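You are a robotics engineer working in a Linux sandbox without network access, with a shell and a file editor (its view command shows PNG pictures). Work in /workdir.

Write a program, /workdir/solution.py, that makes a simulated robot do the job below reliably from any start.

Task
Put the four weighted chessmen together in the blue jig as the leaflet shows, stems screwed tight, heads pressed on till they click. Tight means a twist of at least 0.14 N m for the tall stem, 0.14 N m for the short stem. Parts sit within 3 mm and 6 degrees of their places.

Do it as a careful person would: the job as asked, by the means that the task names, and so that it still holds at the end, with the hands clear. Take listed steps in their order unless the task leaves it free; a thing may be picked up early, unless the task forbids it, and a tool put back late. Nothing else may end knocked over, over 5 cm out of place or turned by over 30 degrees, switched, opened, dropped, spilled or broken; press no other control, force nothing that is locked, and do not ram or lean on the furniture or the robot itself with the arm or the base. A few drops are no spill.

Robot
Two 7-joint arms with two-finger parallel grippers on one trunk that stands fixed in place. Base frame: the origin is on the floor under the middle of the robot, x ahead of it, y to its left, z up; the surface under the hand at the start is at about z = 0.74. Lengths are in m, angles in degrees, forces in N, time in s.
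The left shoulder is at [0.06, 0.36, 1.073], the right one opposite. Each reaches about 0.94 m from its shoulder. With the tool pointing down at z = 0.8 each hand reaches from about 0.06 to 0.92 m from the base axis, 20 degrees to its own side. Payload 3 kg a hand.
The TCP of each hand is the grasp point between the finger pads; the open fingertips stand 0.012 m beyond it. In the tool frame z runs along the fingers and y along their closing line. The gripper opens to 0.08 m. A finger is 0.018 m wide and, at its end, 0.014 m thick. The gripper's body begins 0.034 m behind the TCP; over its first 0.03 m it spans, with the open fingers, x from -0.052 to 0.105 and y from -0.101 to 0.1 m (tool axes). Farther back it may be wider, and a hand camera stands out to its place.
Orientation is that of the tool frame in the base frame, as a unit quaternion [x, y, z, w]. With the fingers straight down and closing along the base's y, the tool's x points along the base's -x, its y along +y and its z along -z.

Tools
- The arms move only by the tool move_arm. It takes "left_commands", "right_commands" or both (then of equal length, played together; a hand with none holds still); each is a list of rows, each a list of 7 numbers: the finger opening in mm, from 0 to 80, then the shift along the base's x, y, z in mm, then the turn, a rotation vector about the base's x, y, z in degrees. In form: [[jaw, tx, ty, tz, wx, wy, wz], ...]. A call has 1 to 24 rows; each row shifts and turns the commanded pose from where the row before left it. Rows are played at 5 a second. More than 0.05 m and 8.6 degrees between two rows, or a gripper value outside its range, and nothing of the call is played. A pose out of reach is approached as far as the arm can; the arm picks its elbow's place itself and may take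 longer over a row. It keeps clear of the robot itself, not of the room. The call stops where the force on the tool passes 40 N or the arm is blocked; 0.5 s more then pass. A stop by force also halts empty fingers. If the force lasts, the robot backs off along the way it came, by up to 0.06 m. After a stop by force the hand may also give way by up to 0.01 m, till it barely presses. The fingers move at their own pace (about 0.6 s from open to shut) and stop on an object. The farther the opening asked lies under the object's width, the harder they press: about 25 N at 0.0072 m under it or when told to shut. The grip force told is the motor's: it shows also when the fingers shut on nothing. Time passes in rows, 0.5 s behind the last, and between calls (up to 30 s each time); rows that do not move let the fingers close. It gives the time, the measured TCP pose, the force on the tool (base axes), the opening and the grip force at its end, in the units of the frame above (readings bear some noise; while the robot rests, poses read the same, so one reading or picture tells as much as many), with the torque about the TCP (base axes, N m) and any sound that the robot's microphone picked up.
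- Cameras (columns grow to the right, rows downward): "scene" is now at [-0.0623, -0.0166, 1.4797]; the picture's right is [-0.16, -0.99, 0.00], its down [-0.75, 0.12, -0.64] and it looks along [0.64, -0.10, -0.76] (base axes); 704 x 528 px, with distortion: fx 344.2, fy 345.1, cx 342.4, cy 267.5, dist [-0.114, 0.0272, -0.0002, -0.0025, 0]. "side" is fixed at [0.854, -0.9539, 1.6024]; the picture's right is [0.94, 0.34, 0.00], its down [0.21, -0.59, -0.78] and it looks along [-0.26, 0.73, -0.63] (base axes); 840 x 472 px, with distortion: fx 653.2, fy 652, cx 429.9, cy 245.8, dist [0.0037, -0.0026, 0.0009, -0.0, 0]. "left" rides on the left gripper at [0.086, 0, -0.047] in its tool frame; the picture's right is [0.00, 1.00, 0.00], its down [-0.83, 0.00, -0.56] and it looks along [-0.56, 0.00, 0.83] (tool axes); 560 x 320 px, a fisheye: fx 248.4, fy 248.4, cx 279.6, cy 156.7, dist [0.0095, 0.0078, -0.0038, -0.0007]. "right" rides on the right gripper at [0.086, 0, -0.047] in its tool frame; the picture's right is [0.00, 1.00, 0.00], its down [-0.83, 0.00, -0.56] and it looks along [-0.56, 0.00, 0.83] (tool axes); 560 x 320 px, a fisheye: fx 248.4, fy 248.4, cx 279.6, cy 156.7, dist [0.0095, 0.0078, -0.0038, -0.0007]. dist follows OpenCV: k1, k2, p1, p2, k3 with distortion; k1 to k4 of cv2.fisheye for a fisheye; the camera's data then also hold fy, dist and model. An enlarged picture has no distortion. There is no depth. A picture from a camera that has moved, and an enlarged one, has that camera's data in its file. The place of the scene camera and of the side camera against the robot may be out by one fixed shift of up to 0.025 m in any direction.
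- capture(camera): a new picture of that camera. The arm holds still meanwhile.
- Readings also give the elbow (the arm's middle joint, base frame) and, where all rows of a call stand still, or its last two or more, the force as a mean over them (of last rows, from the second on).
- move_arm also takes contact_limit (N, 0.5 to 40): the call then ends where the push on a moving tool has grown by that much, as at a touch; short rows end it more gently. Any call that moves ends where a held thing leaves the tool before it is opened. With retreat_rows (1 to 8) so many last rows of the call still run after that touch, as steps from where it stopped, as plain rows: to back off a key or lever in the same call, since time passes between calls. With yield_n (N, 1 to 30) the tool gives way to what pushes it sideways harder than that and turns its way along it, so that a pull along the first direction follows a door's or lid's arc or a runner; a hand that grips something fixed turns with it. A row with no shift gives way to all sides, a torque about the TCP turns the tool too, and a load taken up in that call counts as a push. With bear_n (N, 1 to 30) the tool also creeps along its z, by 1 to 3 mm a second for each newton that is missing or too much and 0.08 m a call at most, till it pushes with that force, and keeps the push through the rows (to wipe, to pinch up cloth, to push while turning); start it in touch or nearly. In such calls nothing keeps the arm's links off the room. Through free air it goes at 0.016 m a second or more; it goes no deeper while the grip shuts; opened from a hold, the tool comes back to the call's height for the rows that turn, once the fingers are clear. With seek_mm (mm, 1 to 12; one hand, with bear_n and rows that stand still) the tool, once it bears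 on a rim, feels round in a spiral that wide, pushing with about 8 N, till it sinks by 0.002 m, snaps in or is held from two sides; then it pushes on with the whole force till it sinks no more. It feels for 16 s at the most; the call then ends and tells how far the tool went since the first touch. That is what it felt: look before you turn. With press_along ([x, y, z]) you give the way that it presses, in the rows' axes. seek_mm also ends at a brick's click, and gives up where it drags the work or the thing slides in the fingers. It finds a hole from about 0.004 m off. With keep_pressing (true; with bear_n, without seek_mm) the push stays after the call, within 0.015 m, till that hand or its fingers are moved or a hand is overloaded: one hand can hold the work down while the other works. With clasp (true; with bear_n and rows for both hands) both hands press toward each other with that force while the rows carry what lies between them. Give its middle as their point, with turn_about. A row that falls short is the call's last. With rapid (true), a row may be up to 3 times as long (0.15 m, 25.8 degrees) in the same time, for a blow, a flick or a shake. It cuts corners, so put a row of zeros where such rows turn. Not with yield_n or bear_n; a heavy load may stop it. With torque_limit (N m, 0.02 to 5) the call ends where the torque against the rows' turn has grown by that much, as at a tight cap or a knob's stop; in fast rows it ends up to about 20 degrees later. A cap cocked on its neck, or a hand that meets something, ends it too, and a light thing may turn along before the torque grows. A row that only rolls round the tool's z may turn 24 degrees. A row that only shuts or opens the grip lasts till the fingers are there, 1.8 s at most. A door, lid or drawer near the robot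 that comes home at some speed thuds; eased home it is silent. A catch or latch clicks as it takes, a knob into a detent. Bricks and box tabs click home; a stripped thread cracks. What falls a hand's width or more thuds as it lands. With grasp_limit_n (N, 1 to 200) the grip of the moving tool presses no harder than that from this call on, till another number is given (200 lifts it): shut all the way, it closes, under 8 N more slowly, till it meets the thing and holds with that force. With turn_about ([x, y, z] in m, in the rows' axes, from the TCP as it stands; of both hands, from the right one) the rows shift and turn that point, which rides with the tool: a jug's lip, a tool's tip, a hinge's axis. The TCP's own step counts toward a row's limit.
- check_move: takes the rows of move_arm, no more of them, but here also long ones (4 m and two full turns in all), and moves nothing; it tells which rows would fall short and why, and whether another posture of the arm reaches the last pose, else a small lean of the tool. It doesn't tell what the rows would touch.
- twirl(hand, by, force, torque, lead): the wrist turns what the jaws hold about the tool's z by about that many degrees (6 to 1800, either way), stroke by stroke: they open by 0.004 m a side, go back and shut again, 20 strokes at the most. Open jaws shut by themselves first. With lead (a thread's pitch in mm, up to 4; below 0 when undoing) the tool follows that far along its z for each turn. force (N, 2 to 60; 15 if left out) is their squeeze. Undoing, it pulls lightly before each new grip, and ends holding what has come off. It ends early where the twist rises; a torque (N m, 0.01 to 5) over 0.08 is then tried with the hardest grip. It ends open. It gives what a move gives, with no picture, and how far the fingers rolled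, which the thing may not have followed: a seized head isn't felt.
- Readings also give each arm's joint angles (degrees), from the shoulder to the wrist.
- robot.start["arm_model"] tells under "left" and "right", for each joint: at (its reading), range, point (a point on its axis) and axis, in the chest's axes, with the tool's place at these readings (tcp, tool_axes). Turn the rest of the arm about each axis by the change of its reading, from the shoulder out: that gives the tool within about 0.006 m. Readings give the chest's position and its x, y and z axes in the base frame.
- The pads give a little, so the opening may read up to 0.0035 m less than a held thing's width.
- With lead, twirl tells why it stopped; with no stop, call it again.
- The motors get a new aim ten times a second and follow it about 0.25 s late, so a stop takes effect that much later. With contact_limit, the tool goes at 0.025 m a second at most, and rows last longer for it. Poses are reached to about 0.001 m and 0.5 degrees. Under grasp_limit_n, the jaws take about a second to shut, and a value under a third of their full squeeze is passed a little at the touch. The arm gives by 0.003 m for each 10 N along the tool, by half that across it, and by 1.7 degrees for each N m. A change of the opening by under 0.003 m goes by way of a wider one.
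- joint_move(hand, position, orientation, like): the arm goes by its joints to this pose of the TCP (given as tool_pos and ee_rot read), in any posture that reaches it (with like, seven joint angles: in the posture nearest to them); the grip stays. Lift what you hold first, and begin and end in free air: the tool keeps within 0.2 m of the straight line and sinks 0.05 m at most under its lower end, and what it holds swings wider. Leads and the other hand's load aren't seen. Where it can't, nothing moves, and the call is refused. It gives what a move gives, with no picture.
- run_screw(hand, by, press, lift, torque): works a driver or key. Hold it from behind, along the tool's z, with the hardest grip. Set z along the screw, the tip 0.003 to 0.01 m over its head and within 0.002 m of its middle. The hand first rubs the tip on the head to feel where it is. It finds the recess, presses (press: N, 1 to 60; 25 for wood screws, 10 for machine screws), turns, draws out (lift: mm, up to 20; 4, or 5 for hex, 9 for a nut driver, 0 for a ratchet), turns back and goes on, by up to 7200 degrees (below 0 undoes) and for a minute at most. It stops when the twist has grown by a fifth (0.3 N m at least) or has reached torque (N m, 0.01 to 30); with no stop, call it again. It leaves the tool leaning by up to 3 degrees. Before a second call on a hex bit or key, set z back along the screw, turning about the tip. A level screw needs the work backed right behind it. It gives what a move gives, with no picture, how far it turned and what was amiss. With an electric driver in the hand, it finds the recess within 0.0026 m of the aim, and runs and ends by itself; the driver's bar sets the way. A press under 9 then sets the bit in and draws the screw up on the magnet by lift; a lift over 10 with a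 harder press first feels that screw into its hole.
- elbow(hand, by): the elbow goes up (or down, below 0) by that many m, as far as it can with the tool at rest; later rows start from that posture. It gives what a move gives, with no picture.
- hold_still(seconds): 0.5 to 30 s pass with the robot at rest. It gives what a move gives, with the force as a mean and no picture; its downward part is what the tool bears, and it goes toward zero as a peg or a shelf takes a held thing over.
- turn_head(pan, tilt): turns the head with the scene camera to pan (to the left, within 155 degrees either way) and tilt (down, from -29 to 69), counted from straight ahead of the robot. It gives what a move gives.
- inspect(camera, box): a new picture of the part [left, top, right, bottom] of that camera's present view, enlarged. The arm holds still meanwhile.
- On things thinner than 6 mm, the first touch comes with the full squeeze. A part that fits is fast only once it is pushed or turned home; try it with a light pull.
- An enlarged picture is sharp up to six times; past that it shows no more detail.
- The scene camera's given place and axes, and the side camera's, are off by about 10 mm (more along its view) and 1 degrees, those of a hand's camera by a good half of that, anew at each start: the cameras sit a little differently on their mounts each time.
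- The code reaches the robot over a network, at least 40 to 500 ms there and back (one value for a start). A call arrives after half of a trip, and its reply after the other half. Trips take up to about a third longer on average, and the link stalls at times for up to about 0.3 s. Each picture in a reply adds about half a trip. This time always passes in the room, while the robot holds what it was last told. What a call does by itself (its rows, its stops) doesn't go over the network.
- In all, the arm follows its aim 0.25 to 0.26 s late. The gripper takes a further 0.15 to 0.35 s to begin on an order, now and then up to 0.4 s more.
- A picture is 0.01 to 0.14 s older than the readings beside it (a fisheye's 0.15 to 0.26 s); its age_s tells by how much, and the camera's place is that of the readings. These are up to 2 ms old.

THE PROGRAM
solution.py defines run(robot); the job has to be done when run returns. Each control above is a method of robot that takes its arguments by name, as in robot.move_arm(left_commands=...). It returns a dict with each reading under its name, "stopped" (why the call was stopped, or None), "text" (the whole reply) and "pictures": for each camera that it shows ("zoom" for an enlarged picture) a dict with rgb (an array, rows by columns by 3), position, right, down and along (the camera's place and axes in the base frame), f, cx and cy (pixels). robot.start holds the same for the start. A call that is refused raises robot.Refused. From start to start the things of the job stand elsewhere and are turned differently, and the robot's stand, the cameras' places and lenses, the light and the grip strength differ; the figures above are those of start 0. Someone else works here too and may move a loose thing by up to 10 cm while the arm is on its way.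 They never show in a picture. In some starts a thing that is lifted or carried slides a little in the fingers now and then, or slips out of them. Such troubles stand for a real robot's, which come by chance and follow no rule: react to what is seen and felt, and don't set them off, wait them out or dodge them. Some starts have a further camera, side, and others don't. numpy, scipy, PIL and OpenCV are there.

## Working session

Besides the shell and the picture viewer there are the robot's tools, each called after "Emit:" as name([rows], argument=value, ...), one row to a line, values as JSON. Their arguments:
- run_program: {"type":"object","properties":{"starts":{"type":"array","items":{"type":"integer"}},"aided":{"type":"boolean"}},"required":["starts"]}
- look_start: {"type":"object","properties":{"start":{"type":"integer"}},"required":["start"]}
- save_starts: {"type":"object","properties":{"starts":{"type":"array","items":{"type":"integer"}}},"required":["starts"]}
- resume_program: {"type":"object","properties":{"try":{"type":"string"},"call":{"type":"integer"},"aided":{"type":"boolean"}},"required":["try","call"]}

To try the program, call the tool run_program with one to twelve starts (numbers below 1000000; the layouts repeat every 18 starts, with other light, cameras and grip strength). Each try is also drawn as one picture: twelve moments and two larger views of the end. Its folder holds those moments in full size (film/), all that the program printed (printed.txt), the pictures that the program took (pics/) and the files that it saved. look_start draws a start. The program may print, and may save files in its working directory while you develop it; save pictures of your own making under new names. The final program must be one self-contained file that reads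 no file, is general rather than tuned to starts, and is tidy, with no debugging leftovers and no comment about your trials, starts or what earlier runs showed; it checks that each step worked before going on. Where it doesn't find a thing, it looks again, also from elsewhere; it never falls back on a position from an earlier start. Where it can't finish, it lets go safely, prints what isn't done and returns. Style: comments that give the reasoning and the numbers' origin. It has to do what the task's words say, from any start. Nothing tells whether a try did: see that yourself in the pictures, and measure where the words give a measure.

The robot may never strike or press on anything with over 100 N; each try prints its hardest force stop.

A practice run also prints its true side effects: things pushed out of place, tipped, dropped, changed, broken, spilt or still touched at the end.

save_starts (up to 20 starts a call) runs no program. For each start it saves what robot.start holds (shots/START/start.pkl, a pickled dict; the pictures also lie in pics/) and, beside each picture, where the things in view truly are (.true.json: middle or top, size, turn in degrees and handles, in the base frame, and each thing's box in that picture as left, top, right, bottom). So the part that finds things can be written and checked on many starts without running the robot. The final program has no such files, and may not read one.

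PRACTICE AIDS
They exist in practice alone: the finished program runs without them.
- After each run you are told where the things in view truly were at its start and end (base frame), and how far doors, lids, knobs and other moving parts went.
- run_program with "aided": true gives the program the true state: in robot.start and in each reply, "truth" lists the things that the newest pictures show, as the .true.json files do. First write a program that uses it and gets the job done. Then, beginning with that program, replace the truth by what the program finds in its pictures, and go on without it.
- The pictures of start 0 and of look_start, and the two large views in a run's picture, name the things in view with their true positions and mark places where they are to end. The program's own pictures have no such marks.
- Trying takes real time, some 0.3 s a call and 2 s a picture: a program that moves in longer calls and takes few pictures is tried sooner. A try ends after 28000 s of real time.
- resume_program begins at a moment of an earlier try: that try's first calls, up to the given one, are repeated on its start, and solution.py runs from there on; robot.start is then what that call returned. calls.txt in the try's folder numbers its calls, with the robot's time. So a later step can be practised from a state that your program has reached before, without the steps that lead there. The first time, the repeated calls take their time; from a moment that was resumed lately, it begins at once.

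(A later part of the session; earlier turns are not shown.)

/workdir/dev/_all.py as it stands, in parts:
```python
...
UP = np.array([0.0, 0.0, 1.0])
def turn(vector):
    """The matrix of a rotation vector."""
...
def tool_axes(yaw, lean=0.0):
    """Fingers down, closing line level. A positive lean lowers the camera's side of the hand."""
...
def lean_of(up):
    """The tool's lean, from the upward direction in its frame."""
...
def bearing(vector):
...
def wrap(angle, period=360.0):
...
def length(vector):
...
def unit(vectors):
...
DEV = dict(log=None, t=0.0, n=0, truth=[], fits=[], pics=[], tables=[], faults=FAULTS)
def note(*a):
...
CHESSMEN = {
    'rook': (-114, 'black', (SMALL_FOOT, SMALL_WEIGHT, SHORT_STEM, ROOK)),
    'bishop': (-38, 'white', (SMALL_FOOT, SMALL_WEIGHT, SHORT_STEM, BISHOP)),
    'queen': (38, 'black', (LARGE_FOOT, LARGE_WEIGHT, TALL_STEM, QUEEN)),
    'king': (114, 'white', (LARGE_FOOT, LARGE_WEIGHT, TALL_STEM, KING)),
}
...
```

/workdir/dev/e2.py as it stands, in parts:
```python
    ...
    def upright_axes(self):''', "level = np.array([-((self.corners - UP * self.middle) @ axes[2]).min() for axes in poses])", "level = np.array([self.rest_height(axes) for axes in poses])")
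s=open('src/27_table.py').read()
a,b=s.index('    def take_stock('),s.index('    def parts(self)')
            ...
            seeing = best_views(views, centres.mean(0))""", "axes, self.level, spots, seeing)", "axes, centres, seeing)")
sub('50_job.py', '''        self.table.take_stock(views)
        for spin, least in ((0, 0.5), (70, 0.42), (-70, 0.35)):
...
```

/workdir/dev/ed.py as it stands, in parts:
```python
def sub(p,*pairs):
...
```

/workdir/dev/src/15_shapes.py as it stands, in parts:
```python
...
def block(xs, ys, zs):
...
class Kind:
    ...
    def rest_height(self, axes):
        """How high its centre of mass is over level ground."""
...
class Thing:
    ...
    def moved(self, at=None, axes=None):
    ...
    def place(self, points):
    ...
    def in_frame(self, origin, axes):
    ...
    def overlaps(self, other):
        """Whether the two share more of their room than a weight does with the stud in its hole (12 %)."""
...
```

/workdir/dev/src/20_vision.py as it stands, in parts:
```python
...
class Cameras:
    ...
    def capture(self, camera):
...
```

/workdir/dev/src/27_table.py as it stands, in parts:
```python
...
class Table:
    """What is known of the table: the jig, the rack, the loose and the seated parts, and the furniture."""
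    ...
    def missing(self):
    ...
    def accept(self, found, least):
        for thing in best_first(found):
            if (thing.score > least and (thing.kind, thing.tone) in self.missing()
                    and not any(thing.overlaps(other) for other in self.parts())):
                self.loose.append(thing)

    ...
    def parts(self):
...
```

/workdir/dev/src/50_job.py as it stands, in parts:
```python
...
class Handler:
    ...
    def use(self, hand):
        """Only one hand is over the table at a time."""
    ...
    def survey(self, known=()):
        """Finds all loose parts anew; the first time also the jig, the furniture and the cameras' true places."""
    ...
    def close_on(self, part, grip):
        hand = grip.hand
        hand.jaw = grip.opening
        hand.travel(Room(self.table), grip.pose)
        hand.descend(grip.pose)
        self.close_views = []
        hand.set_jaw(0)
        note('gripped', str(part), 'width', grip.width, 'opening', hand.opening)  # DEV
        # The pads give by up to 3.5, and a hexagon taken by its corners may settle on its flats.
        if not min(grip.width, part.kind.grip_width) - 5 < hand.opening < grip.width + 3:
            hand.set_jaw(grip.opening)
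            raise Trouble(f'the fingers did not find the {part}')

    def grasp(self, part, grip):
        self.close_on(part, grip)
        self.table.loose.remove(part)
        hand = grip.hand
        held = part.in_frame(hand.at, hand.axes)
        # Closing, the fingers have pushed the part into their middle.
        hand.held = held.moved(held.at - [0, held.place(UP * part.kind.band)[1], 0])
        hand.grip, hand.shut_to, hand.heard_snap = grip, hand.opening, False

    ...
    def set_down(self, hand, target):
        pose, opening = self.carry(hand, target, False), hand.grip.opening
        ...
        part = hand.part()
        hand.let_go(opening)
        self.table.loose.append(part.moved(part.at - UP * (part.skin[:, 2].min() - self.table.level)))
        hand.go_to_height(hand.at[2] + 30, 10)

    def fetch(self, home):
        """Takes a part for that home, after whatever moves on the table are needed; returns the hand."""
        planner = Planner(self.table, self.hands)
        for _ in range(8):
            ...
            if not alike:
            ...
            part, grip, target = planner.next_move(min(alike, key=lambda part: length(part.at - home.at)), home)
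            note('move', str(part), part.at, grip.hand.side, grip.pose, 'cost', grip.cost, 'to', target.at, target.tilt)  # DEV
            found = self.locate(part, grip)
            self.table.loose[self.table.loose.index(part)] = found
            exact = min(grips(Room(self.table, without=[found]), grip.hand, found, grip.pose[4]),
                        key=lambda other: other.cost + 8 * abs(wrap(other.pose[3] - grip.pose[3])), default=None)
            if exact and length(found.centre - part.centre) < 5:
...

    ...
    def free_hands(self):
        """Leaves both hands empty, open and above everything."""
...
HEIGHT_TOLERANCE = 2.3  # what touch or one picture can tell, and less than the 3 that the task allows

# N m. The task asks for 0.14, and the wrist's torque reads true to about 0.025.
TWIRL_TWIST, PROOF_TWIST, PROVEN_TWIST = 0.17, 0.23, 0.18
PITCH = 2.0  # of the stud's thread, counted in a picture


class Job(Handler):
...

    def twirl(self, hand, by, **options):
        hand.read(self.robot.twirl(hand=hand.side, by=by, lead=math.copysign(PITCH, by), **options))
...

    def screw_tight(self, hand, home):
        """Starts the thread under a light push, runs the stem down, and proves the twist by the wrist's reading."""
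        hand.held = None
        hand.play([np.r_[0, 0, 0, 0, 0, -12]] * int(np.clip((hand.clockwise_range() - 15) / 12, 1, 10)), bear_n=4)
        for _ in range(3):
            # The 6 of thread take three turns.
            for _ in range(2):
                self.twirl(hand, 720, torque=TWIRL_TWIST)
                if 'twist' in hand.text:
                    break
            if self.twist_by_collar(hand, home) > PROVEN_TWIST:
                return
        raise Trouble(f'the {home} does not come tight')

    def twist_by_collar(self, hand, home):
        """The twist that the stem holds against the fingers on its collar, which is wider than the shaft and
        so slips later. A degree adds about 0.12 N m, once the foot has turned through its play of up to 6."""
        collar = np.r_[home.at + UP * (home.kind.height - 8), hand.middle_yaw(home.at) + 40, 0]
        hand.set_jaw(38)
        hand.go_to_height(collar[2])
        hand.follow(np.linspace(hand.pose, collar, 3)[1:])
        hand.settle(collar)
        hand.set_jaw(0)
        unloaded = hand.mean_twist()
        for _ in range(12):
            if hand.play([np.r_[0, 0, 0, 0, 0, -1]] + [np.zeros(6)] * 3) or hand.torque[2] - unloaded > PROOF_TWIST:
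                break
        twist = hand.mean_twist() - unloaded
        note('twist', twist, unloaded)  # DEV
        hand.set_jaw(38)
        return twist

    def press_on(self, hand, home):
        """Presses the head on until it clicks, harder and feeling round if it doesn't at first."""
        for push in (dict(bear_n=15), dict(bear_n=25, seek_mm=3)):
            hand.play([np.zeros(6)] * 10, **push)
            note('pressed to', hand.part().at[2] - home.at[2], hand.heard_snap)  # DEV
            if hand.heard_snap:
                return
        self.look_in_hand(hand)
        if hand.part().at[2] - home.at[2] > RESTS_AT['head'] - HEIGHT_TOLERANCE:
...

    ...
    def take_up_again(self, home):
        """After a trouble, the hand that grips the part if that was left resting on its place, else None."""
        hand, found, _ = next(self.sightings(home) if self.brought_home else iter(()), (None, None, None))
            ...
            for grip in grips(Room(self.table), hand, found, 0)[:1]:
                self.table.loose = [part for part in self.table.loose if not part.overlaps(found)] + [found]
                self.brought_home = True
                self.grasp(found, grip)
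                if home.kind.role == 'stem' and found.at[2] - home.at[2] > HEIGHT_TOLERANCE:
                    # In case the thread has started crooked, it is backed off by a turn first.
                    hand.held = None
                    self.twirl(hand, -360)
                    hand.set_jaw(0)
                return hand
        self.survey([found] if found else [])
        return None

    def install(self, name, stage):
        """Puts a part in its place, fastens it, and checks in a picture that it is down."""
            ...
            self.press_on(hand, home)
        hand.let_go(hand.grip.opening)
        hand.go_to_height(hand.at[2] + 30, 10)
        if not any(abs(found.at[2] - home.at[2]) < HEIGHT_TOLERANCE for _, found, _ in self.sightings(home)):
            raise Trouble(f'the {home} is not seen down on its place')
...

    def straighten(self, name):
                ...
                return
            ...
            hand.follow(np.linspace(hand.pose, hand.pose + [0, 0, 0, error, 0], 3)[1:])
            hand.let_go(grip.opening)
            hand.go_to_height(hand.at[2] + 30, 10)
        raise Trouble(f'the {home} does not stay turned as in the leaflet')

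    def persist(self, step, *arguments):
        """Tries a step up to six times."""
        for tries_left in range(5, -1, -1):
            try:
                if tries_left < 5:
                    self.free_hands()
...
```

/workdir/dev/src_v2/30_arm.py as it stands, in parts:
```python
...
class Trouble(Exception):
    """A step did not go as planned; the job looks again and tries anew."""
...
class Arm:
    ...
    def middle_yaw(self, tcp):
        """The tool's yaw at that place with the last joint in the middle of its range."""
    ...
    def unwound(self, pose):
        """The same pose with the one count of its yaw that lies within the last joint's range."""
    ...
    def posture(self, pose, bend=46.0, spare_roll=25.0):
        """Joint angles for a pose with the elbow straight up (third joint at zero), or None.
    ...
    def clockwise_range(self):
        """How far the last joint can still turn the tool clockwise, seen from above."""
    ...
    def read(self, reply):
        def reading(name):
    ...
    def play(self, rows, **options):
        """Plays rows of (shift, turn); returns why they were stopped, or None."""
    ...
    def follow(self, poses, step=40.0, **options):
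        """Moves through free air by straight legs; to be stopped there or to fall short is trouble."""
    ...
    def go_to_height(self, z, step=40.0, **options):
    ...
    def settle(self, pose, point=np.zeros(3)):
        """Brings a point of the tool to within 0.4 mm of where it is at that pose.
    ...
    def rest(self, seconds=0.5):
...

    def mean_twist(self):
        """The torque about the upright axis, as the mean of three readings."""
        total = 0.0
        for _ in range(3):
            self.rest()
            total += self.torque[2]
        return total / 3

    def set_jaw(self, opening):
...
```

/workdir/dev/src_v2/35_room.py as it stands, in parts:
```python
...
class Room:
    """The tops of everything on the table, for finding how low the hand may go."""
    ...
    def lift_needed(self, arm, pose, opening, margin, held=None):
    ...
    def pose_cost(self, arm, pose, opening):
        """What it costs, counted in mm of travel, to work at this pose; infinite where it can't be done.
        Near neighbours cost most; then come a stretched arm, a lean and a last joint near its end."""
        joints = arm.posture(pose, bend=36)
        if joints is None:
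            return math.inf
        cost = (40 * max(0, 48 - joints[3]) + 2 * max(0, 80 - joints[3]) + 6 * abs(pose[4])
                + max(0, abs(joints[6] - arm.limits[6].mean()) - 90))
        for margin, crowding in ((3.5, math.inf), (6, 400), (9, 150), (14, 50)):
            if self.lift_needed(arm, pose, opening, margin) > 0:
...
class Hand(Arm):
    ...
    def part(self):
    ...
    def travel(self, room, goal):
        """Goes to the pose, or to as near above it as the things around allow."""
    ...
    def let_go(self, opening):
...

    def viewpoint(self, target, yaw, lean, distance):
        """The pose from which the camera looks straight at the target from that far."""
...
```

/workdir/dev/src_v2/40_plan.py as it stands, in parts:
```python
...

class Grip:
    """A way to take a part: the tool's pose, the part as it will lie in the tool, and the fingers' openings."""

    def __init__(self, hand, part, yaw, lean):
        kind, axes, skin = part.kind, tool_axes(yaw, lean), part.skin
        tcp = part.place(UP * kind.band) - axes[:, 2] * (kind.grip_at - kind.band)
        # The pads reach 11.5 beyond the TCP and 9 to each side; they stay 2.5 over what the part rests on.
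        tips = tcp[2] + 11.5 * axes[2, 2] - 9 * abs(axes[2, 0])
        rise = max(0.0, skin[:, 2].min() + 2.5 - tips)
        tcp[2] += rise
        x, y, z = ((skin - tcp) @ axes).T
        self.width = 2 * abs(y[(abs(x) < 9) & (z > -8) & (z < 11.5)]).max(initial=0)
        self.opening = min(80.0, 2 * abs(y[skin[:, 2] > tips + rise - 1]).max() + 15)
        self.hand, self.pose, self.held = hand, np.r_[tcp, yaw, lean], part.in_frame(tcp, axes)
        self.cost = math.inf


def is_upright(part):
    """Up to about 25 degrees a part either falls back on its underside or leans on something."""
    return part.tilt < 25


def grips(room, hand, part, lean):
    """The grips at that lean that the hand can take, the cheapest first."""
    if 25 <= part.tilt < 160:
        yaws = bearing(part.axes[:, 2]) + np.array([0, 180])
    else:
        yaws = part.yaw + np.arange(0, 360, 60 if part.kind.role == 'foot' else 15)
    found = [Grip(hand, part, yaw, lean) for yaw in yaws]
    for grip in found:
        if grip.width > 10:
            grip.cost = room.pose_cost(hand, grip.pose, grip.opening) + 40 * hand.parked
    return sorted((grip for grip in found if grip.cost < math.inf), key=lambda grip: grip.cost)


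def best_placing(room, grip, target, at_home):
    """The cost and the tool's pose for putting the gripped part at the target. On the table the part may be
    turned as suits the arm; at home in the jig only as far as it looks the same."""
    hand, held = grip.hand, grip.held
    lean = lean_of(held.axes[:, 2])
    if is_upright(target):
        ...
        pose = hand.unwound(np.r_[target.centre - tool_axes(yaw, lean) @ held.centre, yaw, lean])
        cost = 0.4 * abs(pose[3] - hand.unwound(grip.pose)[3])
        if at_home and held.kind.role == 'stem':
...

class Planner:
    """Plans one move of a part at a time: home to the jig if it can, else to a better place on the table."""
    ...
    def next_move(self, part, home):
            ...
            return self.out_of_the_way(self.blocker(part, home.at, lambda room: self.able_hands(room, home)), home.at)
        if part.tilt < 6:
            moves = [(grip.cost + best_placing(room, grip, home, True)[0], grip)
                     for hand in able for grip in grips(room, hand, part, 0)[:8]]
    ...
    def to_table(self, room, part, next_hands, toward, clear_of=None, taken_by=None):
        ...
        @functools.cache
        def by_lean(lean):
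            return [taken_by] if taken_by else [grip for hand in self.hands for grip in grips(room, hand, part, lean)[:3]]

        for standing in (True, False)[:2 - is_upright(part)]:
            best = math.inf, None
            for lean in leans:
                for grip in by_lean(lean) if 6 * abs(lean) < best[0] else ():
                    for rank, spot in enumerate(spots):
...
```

View /workdir/pics/a.png

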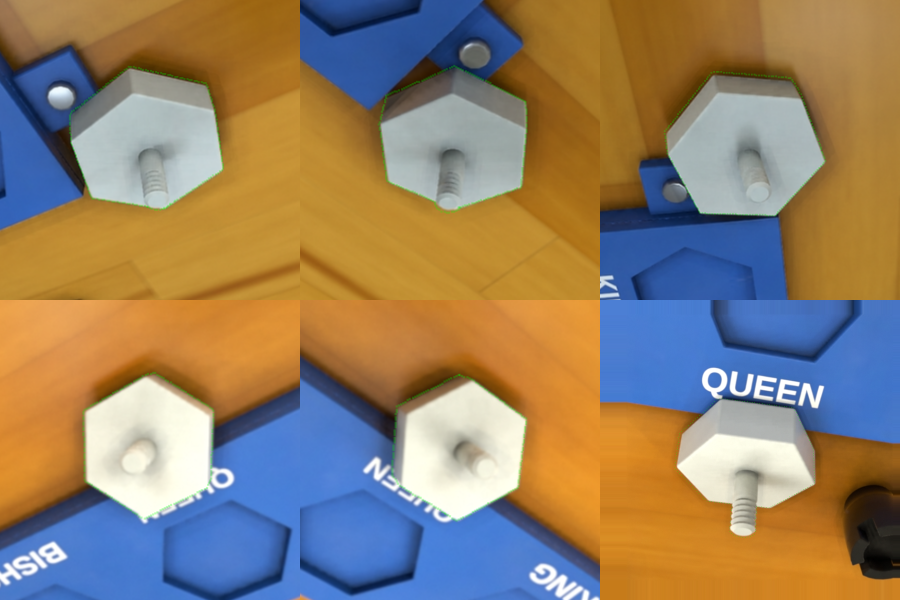

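```bash
cd /workdir/dev; cat > e3.py <<'EOF'
from ed import sub
sub('27_table.py', """            if (thing.score > least and (thing.kind, thing.tone) in self.missing()
                    and not any(thing.overlaps(other) for other in self.parts())):
""", """            possible = thing.skin[:, 2].min() > self.level - 4 and not any(map(thing.overlaps, self.parts()))
            if possible and thing.score > least and (thing.kind, thing.tone) in self.missing():
""")
s=open('src/40_plan.py').read()
a,b=s.index('class Grip:'),s.index('class Planner:')
s=s[:a]+'''class Grip:
    """A way to take a part: the tool's pose, the part as it will lie in the tool, and the fingers' openings.

    A makeshift grip has a `hold`: a height on the part's axis, and that point's x and z in the tool."""

    def __init__(self, hand, part, yaw, lean, hold=None):
        kind, axes, skin = part.kind, tool_axes(yaw, lean), part.skin
        band, aside, depth = hold or (kind.band, 0, kind.grip_at - kind.band)
        tcp = part.place(UP * band) - axes @ [aside, 0, depth]
        # The pads reach 11.5 beyond the TCP and 9 to each side; they stay 2.5 over what the part rests on.
        tips = tcp[2] + 11.5 * axes[2, 2] - 9 * abs(axes[2, 0])
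        rise = max(0.0, skin[:, 2].min() + 2.5 - tips)
        tcp[2] += rise
        x, y, z = ((skin - tcp) @ axes).T
        self.width = 2 * abs(y[(abs(x) < 9) & (z > -8) & (z < 11.5)]).max(initial=0)
        self.opening = min(80.0, 2 * abs(y[skin[:, 2] > tips + rise - 1]).max(initial=0) + (9 if hold else 15))
        self.hand, self.pose, self.held = hand, np.r_[tcp, yaw, lean], part.in_frame(tcp, axes)
        self.hold, self.cost = hold, math.inf

    def is_firm(self):
        """Whether the pads meet the part opposite each other and with their faces, and nothing else meets it."""
        if not self.hold:
            return self.width > 10 and abs(self.held.axes[1, 2]) < 0.22
        x, y, z = self.held.skin.T
        inner, outer = (abs(x) < 7.5) & (z > -6) & (z < 9.5), (abs(x) < 10) & (z < 13)
        if z.min() < -30 or not inner.any():
            return False
        contacts = []
        for side in (y, -y):
            touching = inner & (side > side[outer].max() - 1)
            if not touching.any():
                return False
            contacts.append(np.c_[x, side, z][touching].mean(0))
        return length(np.subtract(*contacts)) < 0.2 * self.width and self.opening < 80


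def is_upright(part):
    """Up to about 25 degrees a part either falls back on its underside or leans on something."""
    return part.tilt < 25


def grips(room, hand, part, lean, hold=None):
    """The grips at that lean that the hand can take, the cheapest first."""
    across = bearing(part.axes[:, 2]) + np.arange(0, 360, 15 if hold else 180)
    if hold or 25 <= part.tilt < 160:
        yaws = across
    else:
        yaws = part.yaw + np.arange(0, 360, 60 if part.kind.role == 'foot' else 15)
    found = [Grip(hand, part, yaw, lean, hold) for yaw in yaws]
    for grip in filter(Grip.is_firm, found):
        grip.cost = room.pose_cost(hand, grip.pose, grip.opening) + 40 * hand.parked
    return sorted((grip for grip in found if grip.cost < math.inf), key=lambda grip: grip.cost)


def makeshift_grips(room, hand, part, lean):
    """For a part that has fallen where its usual grips are barred: by either end, off the pads' middle, or
    with their very tips."""
    kind = part.kind
    for aside, band, depth in itertools.product((0, 5, -5), (kind.band, kind.height - 6, 3, kind.height / 2), (3, 8)):
        found = grips(room, hand, part, lean, (band, aside, depth))
        if found:
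            return found
    return []


def best_placing(room, grip, target, at_home):
    """The cost and the tool's pose for putting the gripped part at the target. On the table the part may be
    turned as suits the arm; at home in the jig only as far as it looks the same."""
    hand, held = grip.hand, grip.held
    lean = lean_of(held.axes[:, 2])
    if grip.hold:
        # The part is put down as it lay and left to settle.
        ways = [(grip.pose[3] + spin, grip.pose[4]) for spin in range(0, 360, 30)]
    elif is_upright(target):
        yaw = target.yaw - bearing(tool_axes(0, lean) @ held.axes[:, 0])
        ways = [(yaw + spin, lean) for spin in range(0, 360, at_home and held.kind.period or 15)]
    else:
        yaw = bearing(target.axes[:, 2])
        ways = [(yaw, wrap(lean - target.tilt)), (yaw + 180, wrap(lean + target.tilt))]
    best = math.inf, None
    for yaw, lean in ways:
        axes = tool_axes(yaw, lean)
        centre = target.centre + UP * (held.kind.rest_height(axes @ held.axes) - held.kind.rest_height(target.axes))
        pose = hand.unwound(np.r_[centre - axes @ held.centre, yaw, lean])
'''+s[s.index('        cost = 0.4 * abs(pose[3]'):]
open('src/40_plan.py','w').write(s)
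sub('40_plan.py', "        if part.tilt < 6:\n            moves", "        if part.tilt < 4:\n            moves",
"""        def by_lean(lean):
            return [taken_by] if taken_by else [grip for hand in self.hands for grip in grips(room, hand, part, lean)[:3]]

        for standing in (True, False)[:2 - is_upright(part)]:
""", """        def by_lean(choose, lean):
            return [taken_by] if taken_by else [g for hand in self.hands for g in choose(room, hand, part, lean)[:3]]

        for choose, standing in ((grips, True), (grips, is_upright(part)), (makeshift_grips, True)):
""", "for grip in by_lean(lean) if", "for grip in by_lean(choose, lean) if")
sub('35_room.py', """        joints = arm.posture(pose, bend=36)
        if joints is None:
            return math.inf
""", """        joints = arm.posture(pose, bend=36) if self.lift_needed(arm, pose, opening, 3.5) <= 0 else None
        if joints is None:
            return math.inf
""", "((3.5, math.inf), (6, 400),", "((6, 400),",
"""    def viewpoint(self""", """    def leave(self, opening):
        \"\"\"Lets go and rises clear by 28 to 40; after a push the arm's aim lies up to 12 lower than the hand.\"\"\"
        self.let_go(opening)
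        if self.play([np.r_[0, 0, 10, 0, 0, 0]] * 4):
            raise Trouble(f'the {self.side} hand was stopped: {self.stopped}')

    def viewpoint(self""")
s=open('src/50_job.py').read()
a,b=s.index('    def twirl(self'),s.index('    def press_on(')
s=s[:a]+'''    def screw_tight(self, hand, home):
        """Starts the thread under a light push, runs the stem down, and proves the twist by the wrist's reading."""
        if hand.held:
            hand.play([np.r_[0, 0, 0, 0, 0, -12]] * int(np.clip((hand.clockwise_range() - 15) / 12, 1, 10)), bear_n=4)
        twist = 0.0
        # The 6 of thread take three turns.
        for _ in range(5):
            self.take_collar(hand, home)
            hand.read(self.robot.twirl(hand=hand.side, by=720, lead=PITCH, torque=TWIRL_TWIST))
            if 'twist' in hand.text:
                self.take_collar(hand, home)
                twist = max(twist, self.wring(hand))
                if twist > PROVEN_TWIST:
                    return
        # A weak grip slips before the proof has its margin.
        if twist < ASKED_TWIST + 0.01:
            raise Trouble(f'the {home} does not come tight')

    def take_collar(self, hand, home):
        """Shuts the fingers on the stem's collar, which is wider than the shaft and so slips later.

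        The collar stays in the pads' middle: their upper edge would catch under it and lift the chessman."""
        collar = np.r_[home.at + UP * (home.kind.height - 5), hand.middle_yaw(home.at) + 40, 0]
        hand.let_go(COLLAR_WIDTH + 16)
        hand.go_to_height(collar[2], 10, contact_limit=8)
        hand.follow(np.linspace(hand.pose, collar, 3)[1:])
        hand.settle(collar)
        hand.set_jaw(0)
        if not COLLAR_WIDTH - 5 < hand.opening < COLLAR_WIDTH + 3:
            raise Trouble(f'the fingers did not find the collar of the {home}')

    def wring(self, hand):
        """Turns on by single degrees and returns the highest twist, as a mean of three readings.

        A degree adds about 0.12 N m, once the foot has turned through its play of up to 6."""
        unloaded, twists = np.mean([hand.twist() for _ in range(4)]), []
        for _ in range(12):
            stopped = hand.play([np.r_[0, 0, 0, 0, 0, -1]] + [np.zeros(6)] * 3)
            twists.append(hand.torque[2] - unloaded)
            if stopped or twists[-1] > PROOF_TWIST:
                break
        twists += [hand.twist() - unloaded for _ in range(3)]
        note('twist', np.convolve(twists, np.ones(3) / 3, 'valid').max(), np.round(100 * np.array(twists)).astype(int))  # DEV
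        return np.convolve(twists, np.ones(3) / 3, 'valid').max()

'''+s[b:]
open('src/50_job.py','w').write(s)
sub('30_arm.py', '''    def mean_twist(self):
        """The torque about the upright axis, as the mean of three readings."""
        total = 0.0
        for _ in range(3):
            self.rest()
            total += self.torque[2]
        return total / 3
''', '''    def twist(self):
        """A new reading of the torque about the upright axis."""
        self.rest()
        return self.torque[2]
''')
sub('50_job.py', """# N m. The task asks for 0.14, and the wrist's torque reads true to about 0.025.
TWIRL_TWIST, PROOF_TWIST, PROVEN_TWIST = 0.17, 0.23, 0.18
PITCH = 2.0  # of the stud's thread, counted in a picture
""", """# In N m. One reading of the wrist's torque is true to about 0.025, a mean of three to 0.015.
ASKED_TWIST = 0.14
TWIRL_TWIST, PROVEN_TWIST, PROOF_TWIST = ASKED_TWIST + 0.03, ASKED_TWIST + 0.05, ASKED_TWIST + 0.09
PITCH = 2.0  # of the stud's thread, counted in a picture
COLLAR_WIDTH = 22.0
""", """        hand.let_go(opening)
        self.table.loose.append(part.moved(part.at - UP * (part.skin[:, 2].min() - self.table.level)))
        hand.go_to_height(hand.at[2] + 30, 10)
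""", """        self.table.loose.append(part.moved(part.at - UP * (part.skin[:, 2].min() - self.table.level)))
        hand.leave(opening)
        if hand.grip.hold:
            self.last_at_work = hand.at
            self.survey()
""", "found, grip.pose[4]),\n", "found, grip.pose[4], grip.hold),\n",
"""        held = part.in_frame(hand.at, hand.axes)
        # Closing, the fingers have pushed the part into their middle.
        hand.held = held.moved(held.at - [0, held.place(UP * part.kind.band)[1], 0])
""", """        hand.held = part.in_frame(hand.at, hand.axes)
        if not grip.hold:
            # Closing, the fingers have squared the part and pushed it into their middle.
            band = hand.held.place(UP * part.kind.band) * [1, 0, 1]
            axis = hand.held.axes[:, 2]
            axes = turn(np.degrees(np.cross(axis, unit(axis * [1, 0, 1])))) @ hand.held.axes
            hand.held = part.moved(band - axes[:, 2] * part.kind.band, axes)
""", "if not min(grip.width, part.kind.grip_width) - 5 < hand.opening", "if not max(3, min(grip.width, part.kind.grip_width) - 5) < hand.opening",
"""                self.table.loose = [part for part in self.table.loose if not part.overlaps(found)] + [found]
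                self.brought_home = True
                self.grasp(found, grip)
                if home.kind.role == 'stem' and found.at[2] - home.at[2] > HEIGHT_TOLERANCE:
                    # In case the thread has started crooked, it is backed off by a turn first.
                    hand.held = None
                    self.twirl(hand, -360)
                    hand.set_jaw(0)
                return hand
""", """                self.table.loose = [part for part in self.table.loose if not part.overlaps(found)]
                self.brought_home, hand.grip = True, grip
                if home.kind.role == 'head':
                    self.table.loose.append(found)
                    self.grasp(found, grip)
                return hand
""", "the hand that grips the part if that was left resting on its place, else None.", "the hand to go on with if the part was left resting on its place, else None.",
"""        hand.let_go(hand.grip.opening)
        hand.go_to_height(hand.at[2] + 30, 10)
        if not any""", """        hand.leave(hand.grip.opening)
        if not any""", """            hand.let_go(grip.opening)
            hand.go_to_height(hand.at[2] + 30, 10)
""", """            hand.leave(grip.opening)
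""", '''up to six times."""
        for tries_left in range(5, -1, -1):
            try:
                if tries_left < 5:''', '''up to eight times."""
        for tries_left in range(7, -1, -1):
            try:
                if tries_left < 7:''', "'cost', grip.cost, 'to'", "grip.hold, 'tilt', part.tilt, 'cost', grip.cost, 'to'")
EOF
python3 e3.py; cat > src/60_dev.py <<'EOF'
# DEV-BEGIN
import os, re
DROPS = {}
def dev_drops():
    start = int(re.findall(r'\d+', os.path.basename(os.getcwd()))[-1]) if re.findall(r'start\d+', os.getcwd()) else 0
    return start, DROPS.get(start)
_insert, _work, _unseated = Job.insert, Job.work, Table.unseated
def dev_insert(self, hand, home):
    start, stages = dev_drops()
    key = (str(home), round(home.at[1]))
    if stages and home.kind.role in stages and key not in DEV.setdefault('dropped', set()):
        DEV['dropped'].add(key); rng = np.random.default_rng([start, len(DEV['dropped'])]); room = Room(self.table)
        for _ in range(30):
            local = self.table.jig.local(home.at) + [rng.uniform(-60, 60), rng.uniform(-50, 60), 0]
            pose = best_placing(room, hand.grip, home, True)[1]
            pose[:3] += self.table.jig.place(local) - home.at - UP * 30; pose[4] = rng.uniform(-10, 10)
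            with contextlib.suppress(NoWay):
                hand.travel(room, pose); break
        note('DROP', str(home), self.table.jig.local(hand.part().at))
        hand.set_jaw(hand.opening + 10); hand.rest(); hand.set_jaw(0)
        raise Trouble('injected drop')
    return _insert(self, hand, home)
def dev_unseated(self):
    wanted = _unseated(self)
    for lost in DEV.get('lost', []): wanted.remove(lost)
    return wanted
def dev_work(self):
    start, stages = dev_drops()
    if not stages: return _work(self)
    self.persist(self.survey); given_up = set(); roles = ['foot', 'weight', 'stem', 'head']
    for stage, name in itertools.product(range(1 + max(map(roles.index, stages))), CHESSMEN):
        if name in given_up: continue
        home, began = self.table.home(name, stage), DEV['t']
        for tries in range(5):
            try:
                if tries or self.in_doubt: self.free_hands()
                self.install(name, stage); note('RESULT ok', str(home), tries, round(DEV['t'] - began)); break
            except (Trouble, self.robot.Refused) as trouble:
                note('TROUBLE', name, stage, trouble); self.in_doubt = True
        else:
            note('RESULT lost', str(home)); print('lost', home); given_up.add(name); self.brought_home = False
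            self.free_hands(); self.use(None); self.cameras.capture('scene')
            DEV.setdefault('lost', []).append((home.kind, home.tone))
            for t in DEV['truth']:
                c = np.array(t['centre']) * 1000
                if t['name'].replace('steel ', '') == home.kind.name and not any(length(p.place(UP * p.kind.height / 2) - c) < 6 for p in self.table.parts() if (p.kind, p.tone) != (home.kind, home.tone) or p not in self.table.loose):
                    r = max(home.kind.radius, home.kind.height / 2)
                    self.table.furniture = np.vstack([self.table.furniture, block(np.arange(-r, r, 3) + c[0], np.arange(-r, r, 3) + c[1], [t['foot_top_z'][1] * 1000])])
Job.insert, Job.work, Table.unseated = dev_insert, dev_work, dev_unseated
# DEV-END
EOF
cat build.py; sed -n '/def take_up_again/,/def straighten/p' src/50_job.py; (OMP_NUM_THREADS=1 timeout 550 python3 mock.py 0 1 2 3 6 8 > /tmp/m1.txt 2>&1 &) ; sleep 2; OMP_NUM_THREADS=1 timeout 550 python3 mock.py 10 11 12 15 16 17 > /tmp/m2.txt 2>&1; cat /tmp/m1.txt /tmp/m2.txt | cut -c1-200
```

```text
import glob,sys,re
src=''.join(open(f).read() for f in sorted(glob.glob('/workdir/dev/src/*.py')))
if 'final' in sys.argv:
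    src=re.sub(r'\n\n# DEV-BEGIN.*?# DEV-END\n','',src,flags=re.S)
    src=''.join(l for l in src.splitlines(True) if not l.rstrip().endswith('# DEV'))
open('/workdir/solution.py','w').write(src)
compile(src,'solution.py','exec'); print(len(src.splitlines()),'lines')
    def take_up_again(self, home):
        """After a trouble, the hand to go on with if the part was left resting on its place, else None."""
        hand, found, _ = next(self.sightings(home) if self.brought_home else iter(()), (None, None, None))
        self.brought_home = False
        if found and found.at[2] - home.at[2] < RESTS_AT[home.kind.role] + HEIGHT_TOLERANCE:
            for grip in grips(Room(self.table), hand, found, 0)[:1]:
                self.table.loose = [part for part in self.table.loose if not part.overlaps(found)]
                self.brought_home, hand.grip = True, grip
                if home.kind.role == 'head':
                    self.table.loose.append(found)
                    self.grasp(found, grip)
                return hand
        self.survey([found] if found else [])
        return None

    def install(self, name, stage):
        """Puts a part in its place, fastens it, and checks in a picture that it is down."""
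        home = self.table.home(name, stage)
        hand = self.take_up_again(home) if self.in_doubt else None
        if hand is None:
            hand = self.fetch(home)
            self.insert(hand, home)
            dev_fault(self, 'inserted', hand, home)  # DEV
        if home.kind.role == 'stem':
            self.screw_tight(hand, home)
        elif home.kind.role == 'head':
            self.press_on(hand, home)
        hand.leave(hand.grip.opening)
        if not any(abs(found.at[2] - home.at[2]) < HEIGHT_TOLERANCE for _, found, _ in self.sightings(home)):
            raise Trouble(f'the {home} is not seen down on its place')
        self.table.seated[name].append(home)
        self.brought_home = False

    def straighten(self, name):
start 0
  relay white king head left [646.3  95.8 766.2 215.   16. ] cost 147 -> [ 695.6  191.6  804.1 -135.    16. ] [696.  192.  741.1] 0
   r0 l8 l0 l0 r0 r58 l0 l0 r0 r0 r0 r0 r50 r0 r33 l0 sim 522 cpu 122
start 1
  relay black small foot left [602.4 280.6 760.4   0.5   0. ] cost 0 -> [480.  144.  798.4  -0.    0. ] [480.  144.  741.2] 0
  relay black large foot left [865.6 256.5 760.5   6.3   8. ] cost 116 -> [574.8 192.  798.3   0.    8.2] [576.  192.  741.2] 0
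  relay steel small weight left [834.5  96.7 757.3 180.  -16. ] cost 160 -> [ 501.9  -96.   796.2 -180.   -16. ] [504.  -96.  741.2] 0
  relay steel small weight left [795.2 173.9 755.2 285.    0. ] cost 29 -> [528.  168.  794.2 -75.    0. ] [528.  168.  741.2] 0
  relay white bishop head right [ 852.3 -249.9  761.2   -0.     8. ] cost 93 -> [ 767.7 -360.   799.2   -0.     8. ] [ 768.  -360.   741.2] 0
   r0 r35 l0 l0 r0 r0 r50 l0 r0 r0 r0 r0 r0 r0 r0 l10 sim 614 cpu 106
start 2
  relay black small foot left [794.5 142.3 760.5 293.    0. ] cost 36 -> [432.  120.  798.5 -60.    0. ] [432.  120.  741.3] 0
  relay steel large weight left [830.8  44.9 757.3 345.   16. ] cost 157 -> [742.  144.5 796.3 -15.   15.9] [744.  144.  741.3] 0
    high look black queen head 111.0
  relay white king head right [811.4 -48.2 766.3  17.4   8. ] cost 111 -> [576.3 168.1 804.3  15.    7.9] [576.  168.  741.3] 0
   r0 l0 l0 l0 r49 r63 l0 l0 r0 r0 r4 r0 r34 r0 r0 r10 sim 569 cpu 127
start 3
  relay steel large weight left [839.6 157.7 757.6 330.   16. ] cost 126 -> [742.2 193.  796.5 -30.   16. ] [744.  192.  741.6] 0
  relay black rook head right [650.1 -84.4 760.3  -0.8 -22. ] cost 133 -> [ 433.1 -120.   798.3    0.   -22. ] [ 432.  -120.   741.6] 0
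    high look white king head 112.0
   r0 l0 l0 l0 l0 l113 l0 l0 r0 r0 r0 r0 r0 r0 r29 r0 sim 533 cpu 133
start 10
  relay white king head left [600.6 -56.1 774.1 219.    0. ] cost 0 -> [ 432.  -48.  804. -135.   -0.] [432.  -48.  741.1] 0
   l15 l0 l0 l0 l151 l0 l457 r30 r0 r0 r0 r0 l0 l0 l0 l0 sim 519 cpu 104
start 11
   r150 l0 l0 l21 l0 l0 l0 l0 r0 r0 r0 r0 r0 r0 r0 l56 sim 503 cpu 84
start 12
  relay steel small weight left [866.5 288.8 756.8  -0.    8. ] cost 108 -> [767.  264.  795.8  -0.    8. ] [768.  264.  741.7] 0
  relay black tall stem right [ 927.8 -230.3  794.2   15.    40. ] cost 294 -> [ 766.8 -336.3  832.2   15.    39.9] [ 768.  -336.   741.7] 0
  relay black rook head left [858.5 107.  768.5 200.8 -22. ] cost 266 -> [ 526.9   -0.3  798.4 -165.   -22. ] [528.    0.  741.7] 0
    high look white king head 112.0
  relay white king head right [767.1 -42.  766.7 153.9   0. ] cost 96 -> [528.   72.  804.6 150.   -0. ] [528.   72.  741.7] 0
   l9 l0 l0 l0 l0 l0 l0 l0 r11 r26 r0 l24 l0 l0 r0 l0 sim 591 cpu 151
start 15
  relay black small foot left [659.9 264.7 760.2 275.3   0. ] cost 0 -> [480.  168.  798.1 -90.   -0. ] [480. 168. 741.] 0
  relay black rook head left [749.3 112.8 760.  288.2   0. ] cost 7 -> [552.  144.  797.9 -75.   -0. ] [552. 144. 741.] 0
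  relay black queen head left [797.1  -5.3 757.   -5.2  16. ] cost 147 -> [ 693.4  129.7  795.8 -200.    14.1] [720.  120.  750.9] 82
  relay black queen head left [694.8 129.2 757.8 340.   26. ] cost 156 -> [720.6 123.5 806.1  80.  -56. ] [720. 120. 741.] 0
   r0 r0 l0 l0 r0 l0 l0 l0 r0 r0 r0 r0 r0 r0 l0 l0 sim 617 cpu 114
```

```bash
cd /workdir; ls; ls dev dev/src; wc -l dev/src/*.py; cat dev/build.py; cat dev/keep.sh; free -m
```

```text
data
dev
pics
runs
shots
solution.py
start0
tools_montage.py
tools_stats.py
tools_stats2.py
dev:
_all.py
base.py
build.py
c1.py
data.py
e1.py
e2.py
e3.py
e4.py
e5.py
e6.py
e7.py
e8.py
ed.py
hand_old.py
jigfit.py
k008.npy
keep.sh
lib.py
mk_tables.py
mock.py
mont.py
rect.py
rp.py
showlog.sh
src
src_v1
src_v2
t1.py
t10.py
t11.py
t12.py
t13.py
t14.py
t15.py
t16.py
t17.py
t18.py
t19.py
t2.py
t20.py
t21.py
t22.py
t3.py
t30.py
t31.py
t4.py
t5.py
t6.py
t7.py
t8.py
t9.py
truth.py

dev/src:
10_base.py
12_dev.py
15_shapes.py
20_vision.py
25_find.py
27_table.py
30_arm.py
35_room.py
40_plan.py
50_job.py
60_dev.py
    57 dev/src/10_base.py
    52 dev/src/12_dev.py
   209 dev/src/15_shapes.py
   316 dev/src/20_vision.py
   118 dev/src/25_find.py
   147 dev/src/27_table.py
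   148 dev/src/30_arm.py
   177 dev/src/35_room.py
   195 dev/src/40_plan.py
   499 dev/src/50_job.py
    50 dev/src/60_dev.py
  1968 total
import glob,sys,re
src=''.join(open(f).read() for f in sorted(glob.glob('/workdir/dev/src/*.py')))
if 'final' in sys.argv:
    src=re.sub(r'\n\n# DEV-BEGIN.*?# DEV-END\n','',src,flags=re.S)
    src=''.join(l for l in src.splitlines(True) if not l.rstrip().endswith('# DEV'))
open('/workdir/solution.py','w').write(src)
compile(src,'solution.py','exec'); print(len(src.splitlines()),'lines')
#!/bin/bash
# copies a batch's logs and pictures out of runs/
for d in /workdir/runs/$1_start*; do s=${d##*start}; mkdir -p /workdir/data/$1/$s; cp -r $d/log.txt $d/data.pkl $d/pics $d/printed.txt /workdir/data/$1/$s/ 2>/dev/null; done
               total        used        free      shared  buff/cache   available
Mem:            3987         359        3600          13         269        3628
Swap:              0           0           0
```

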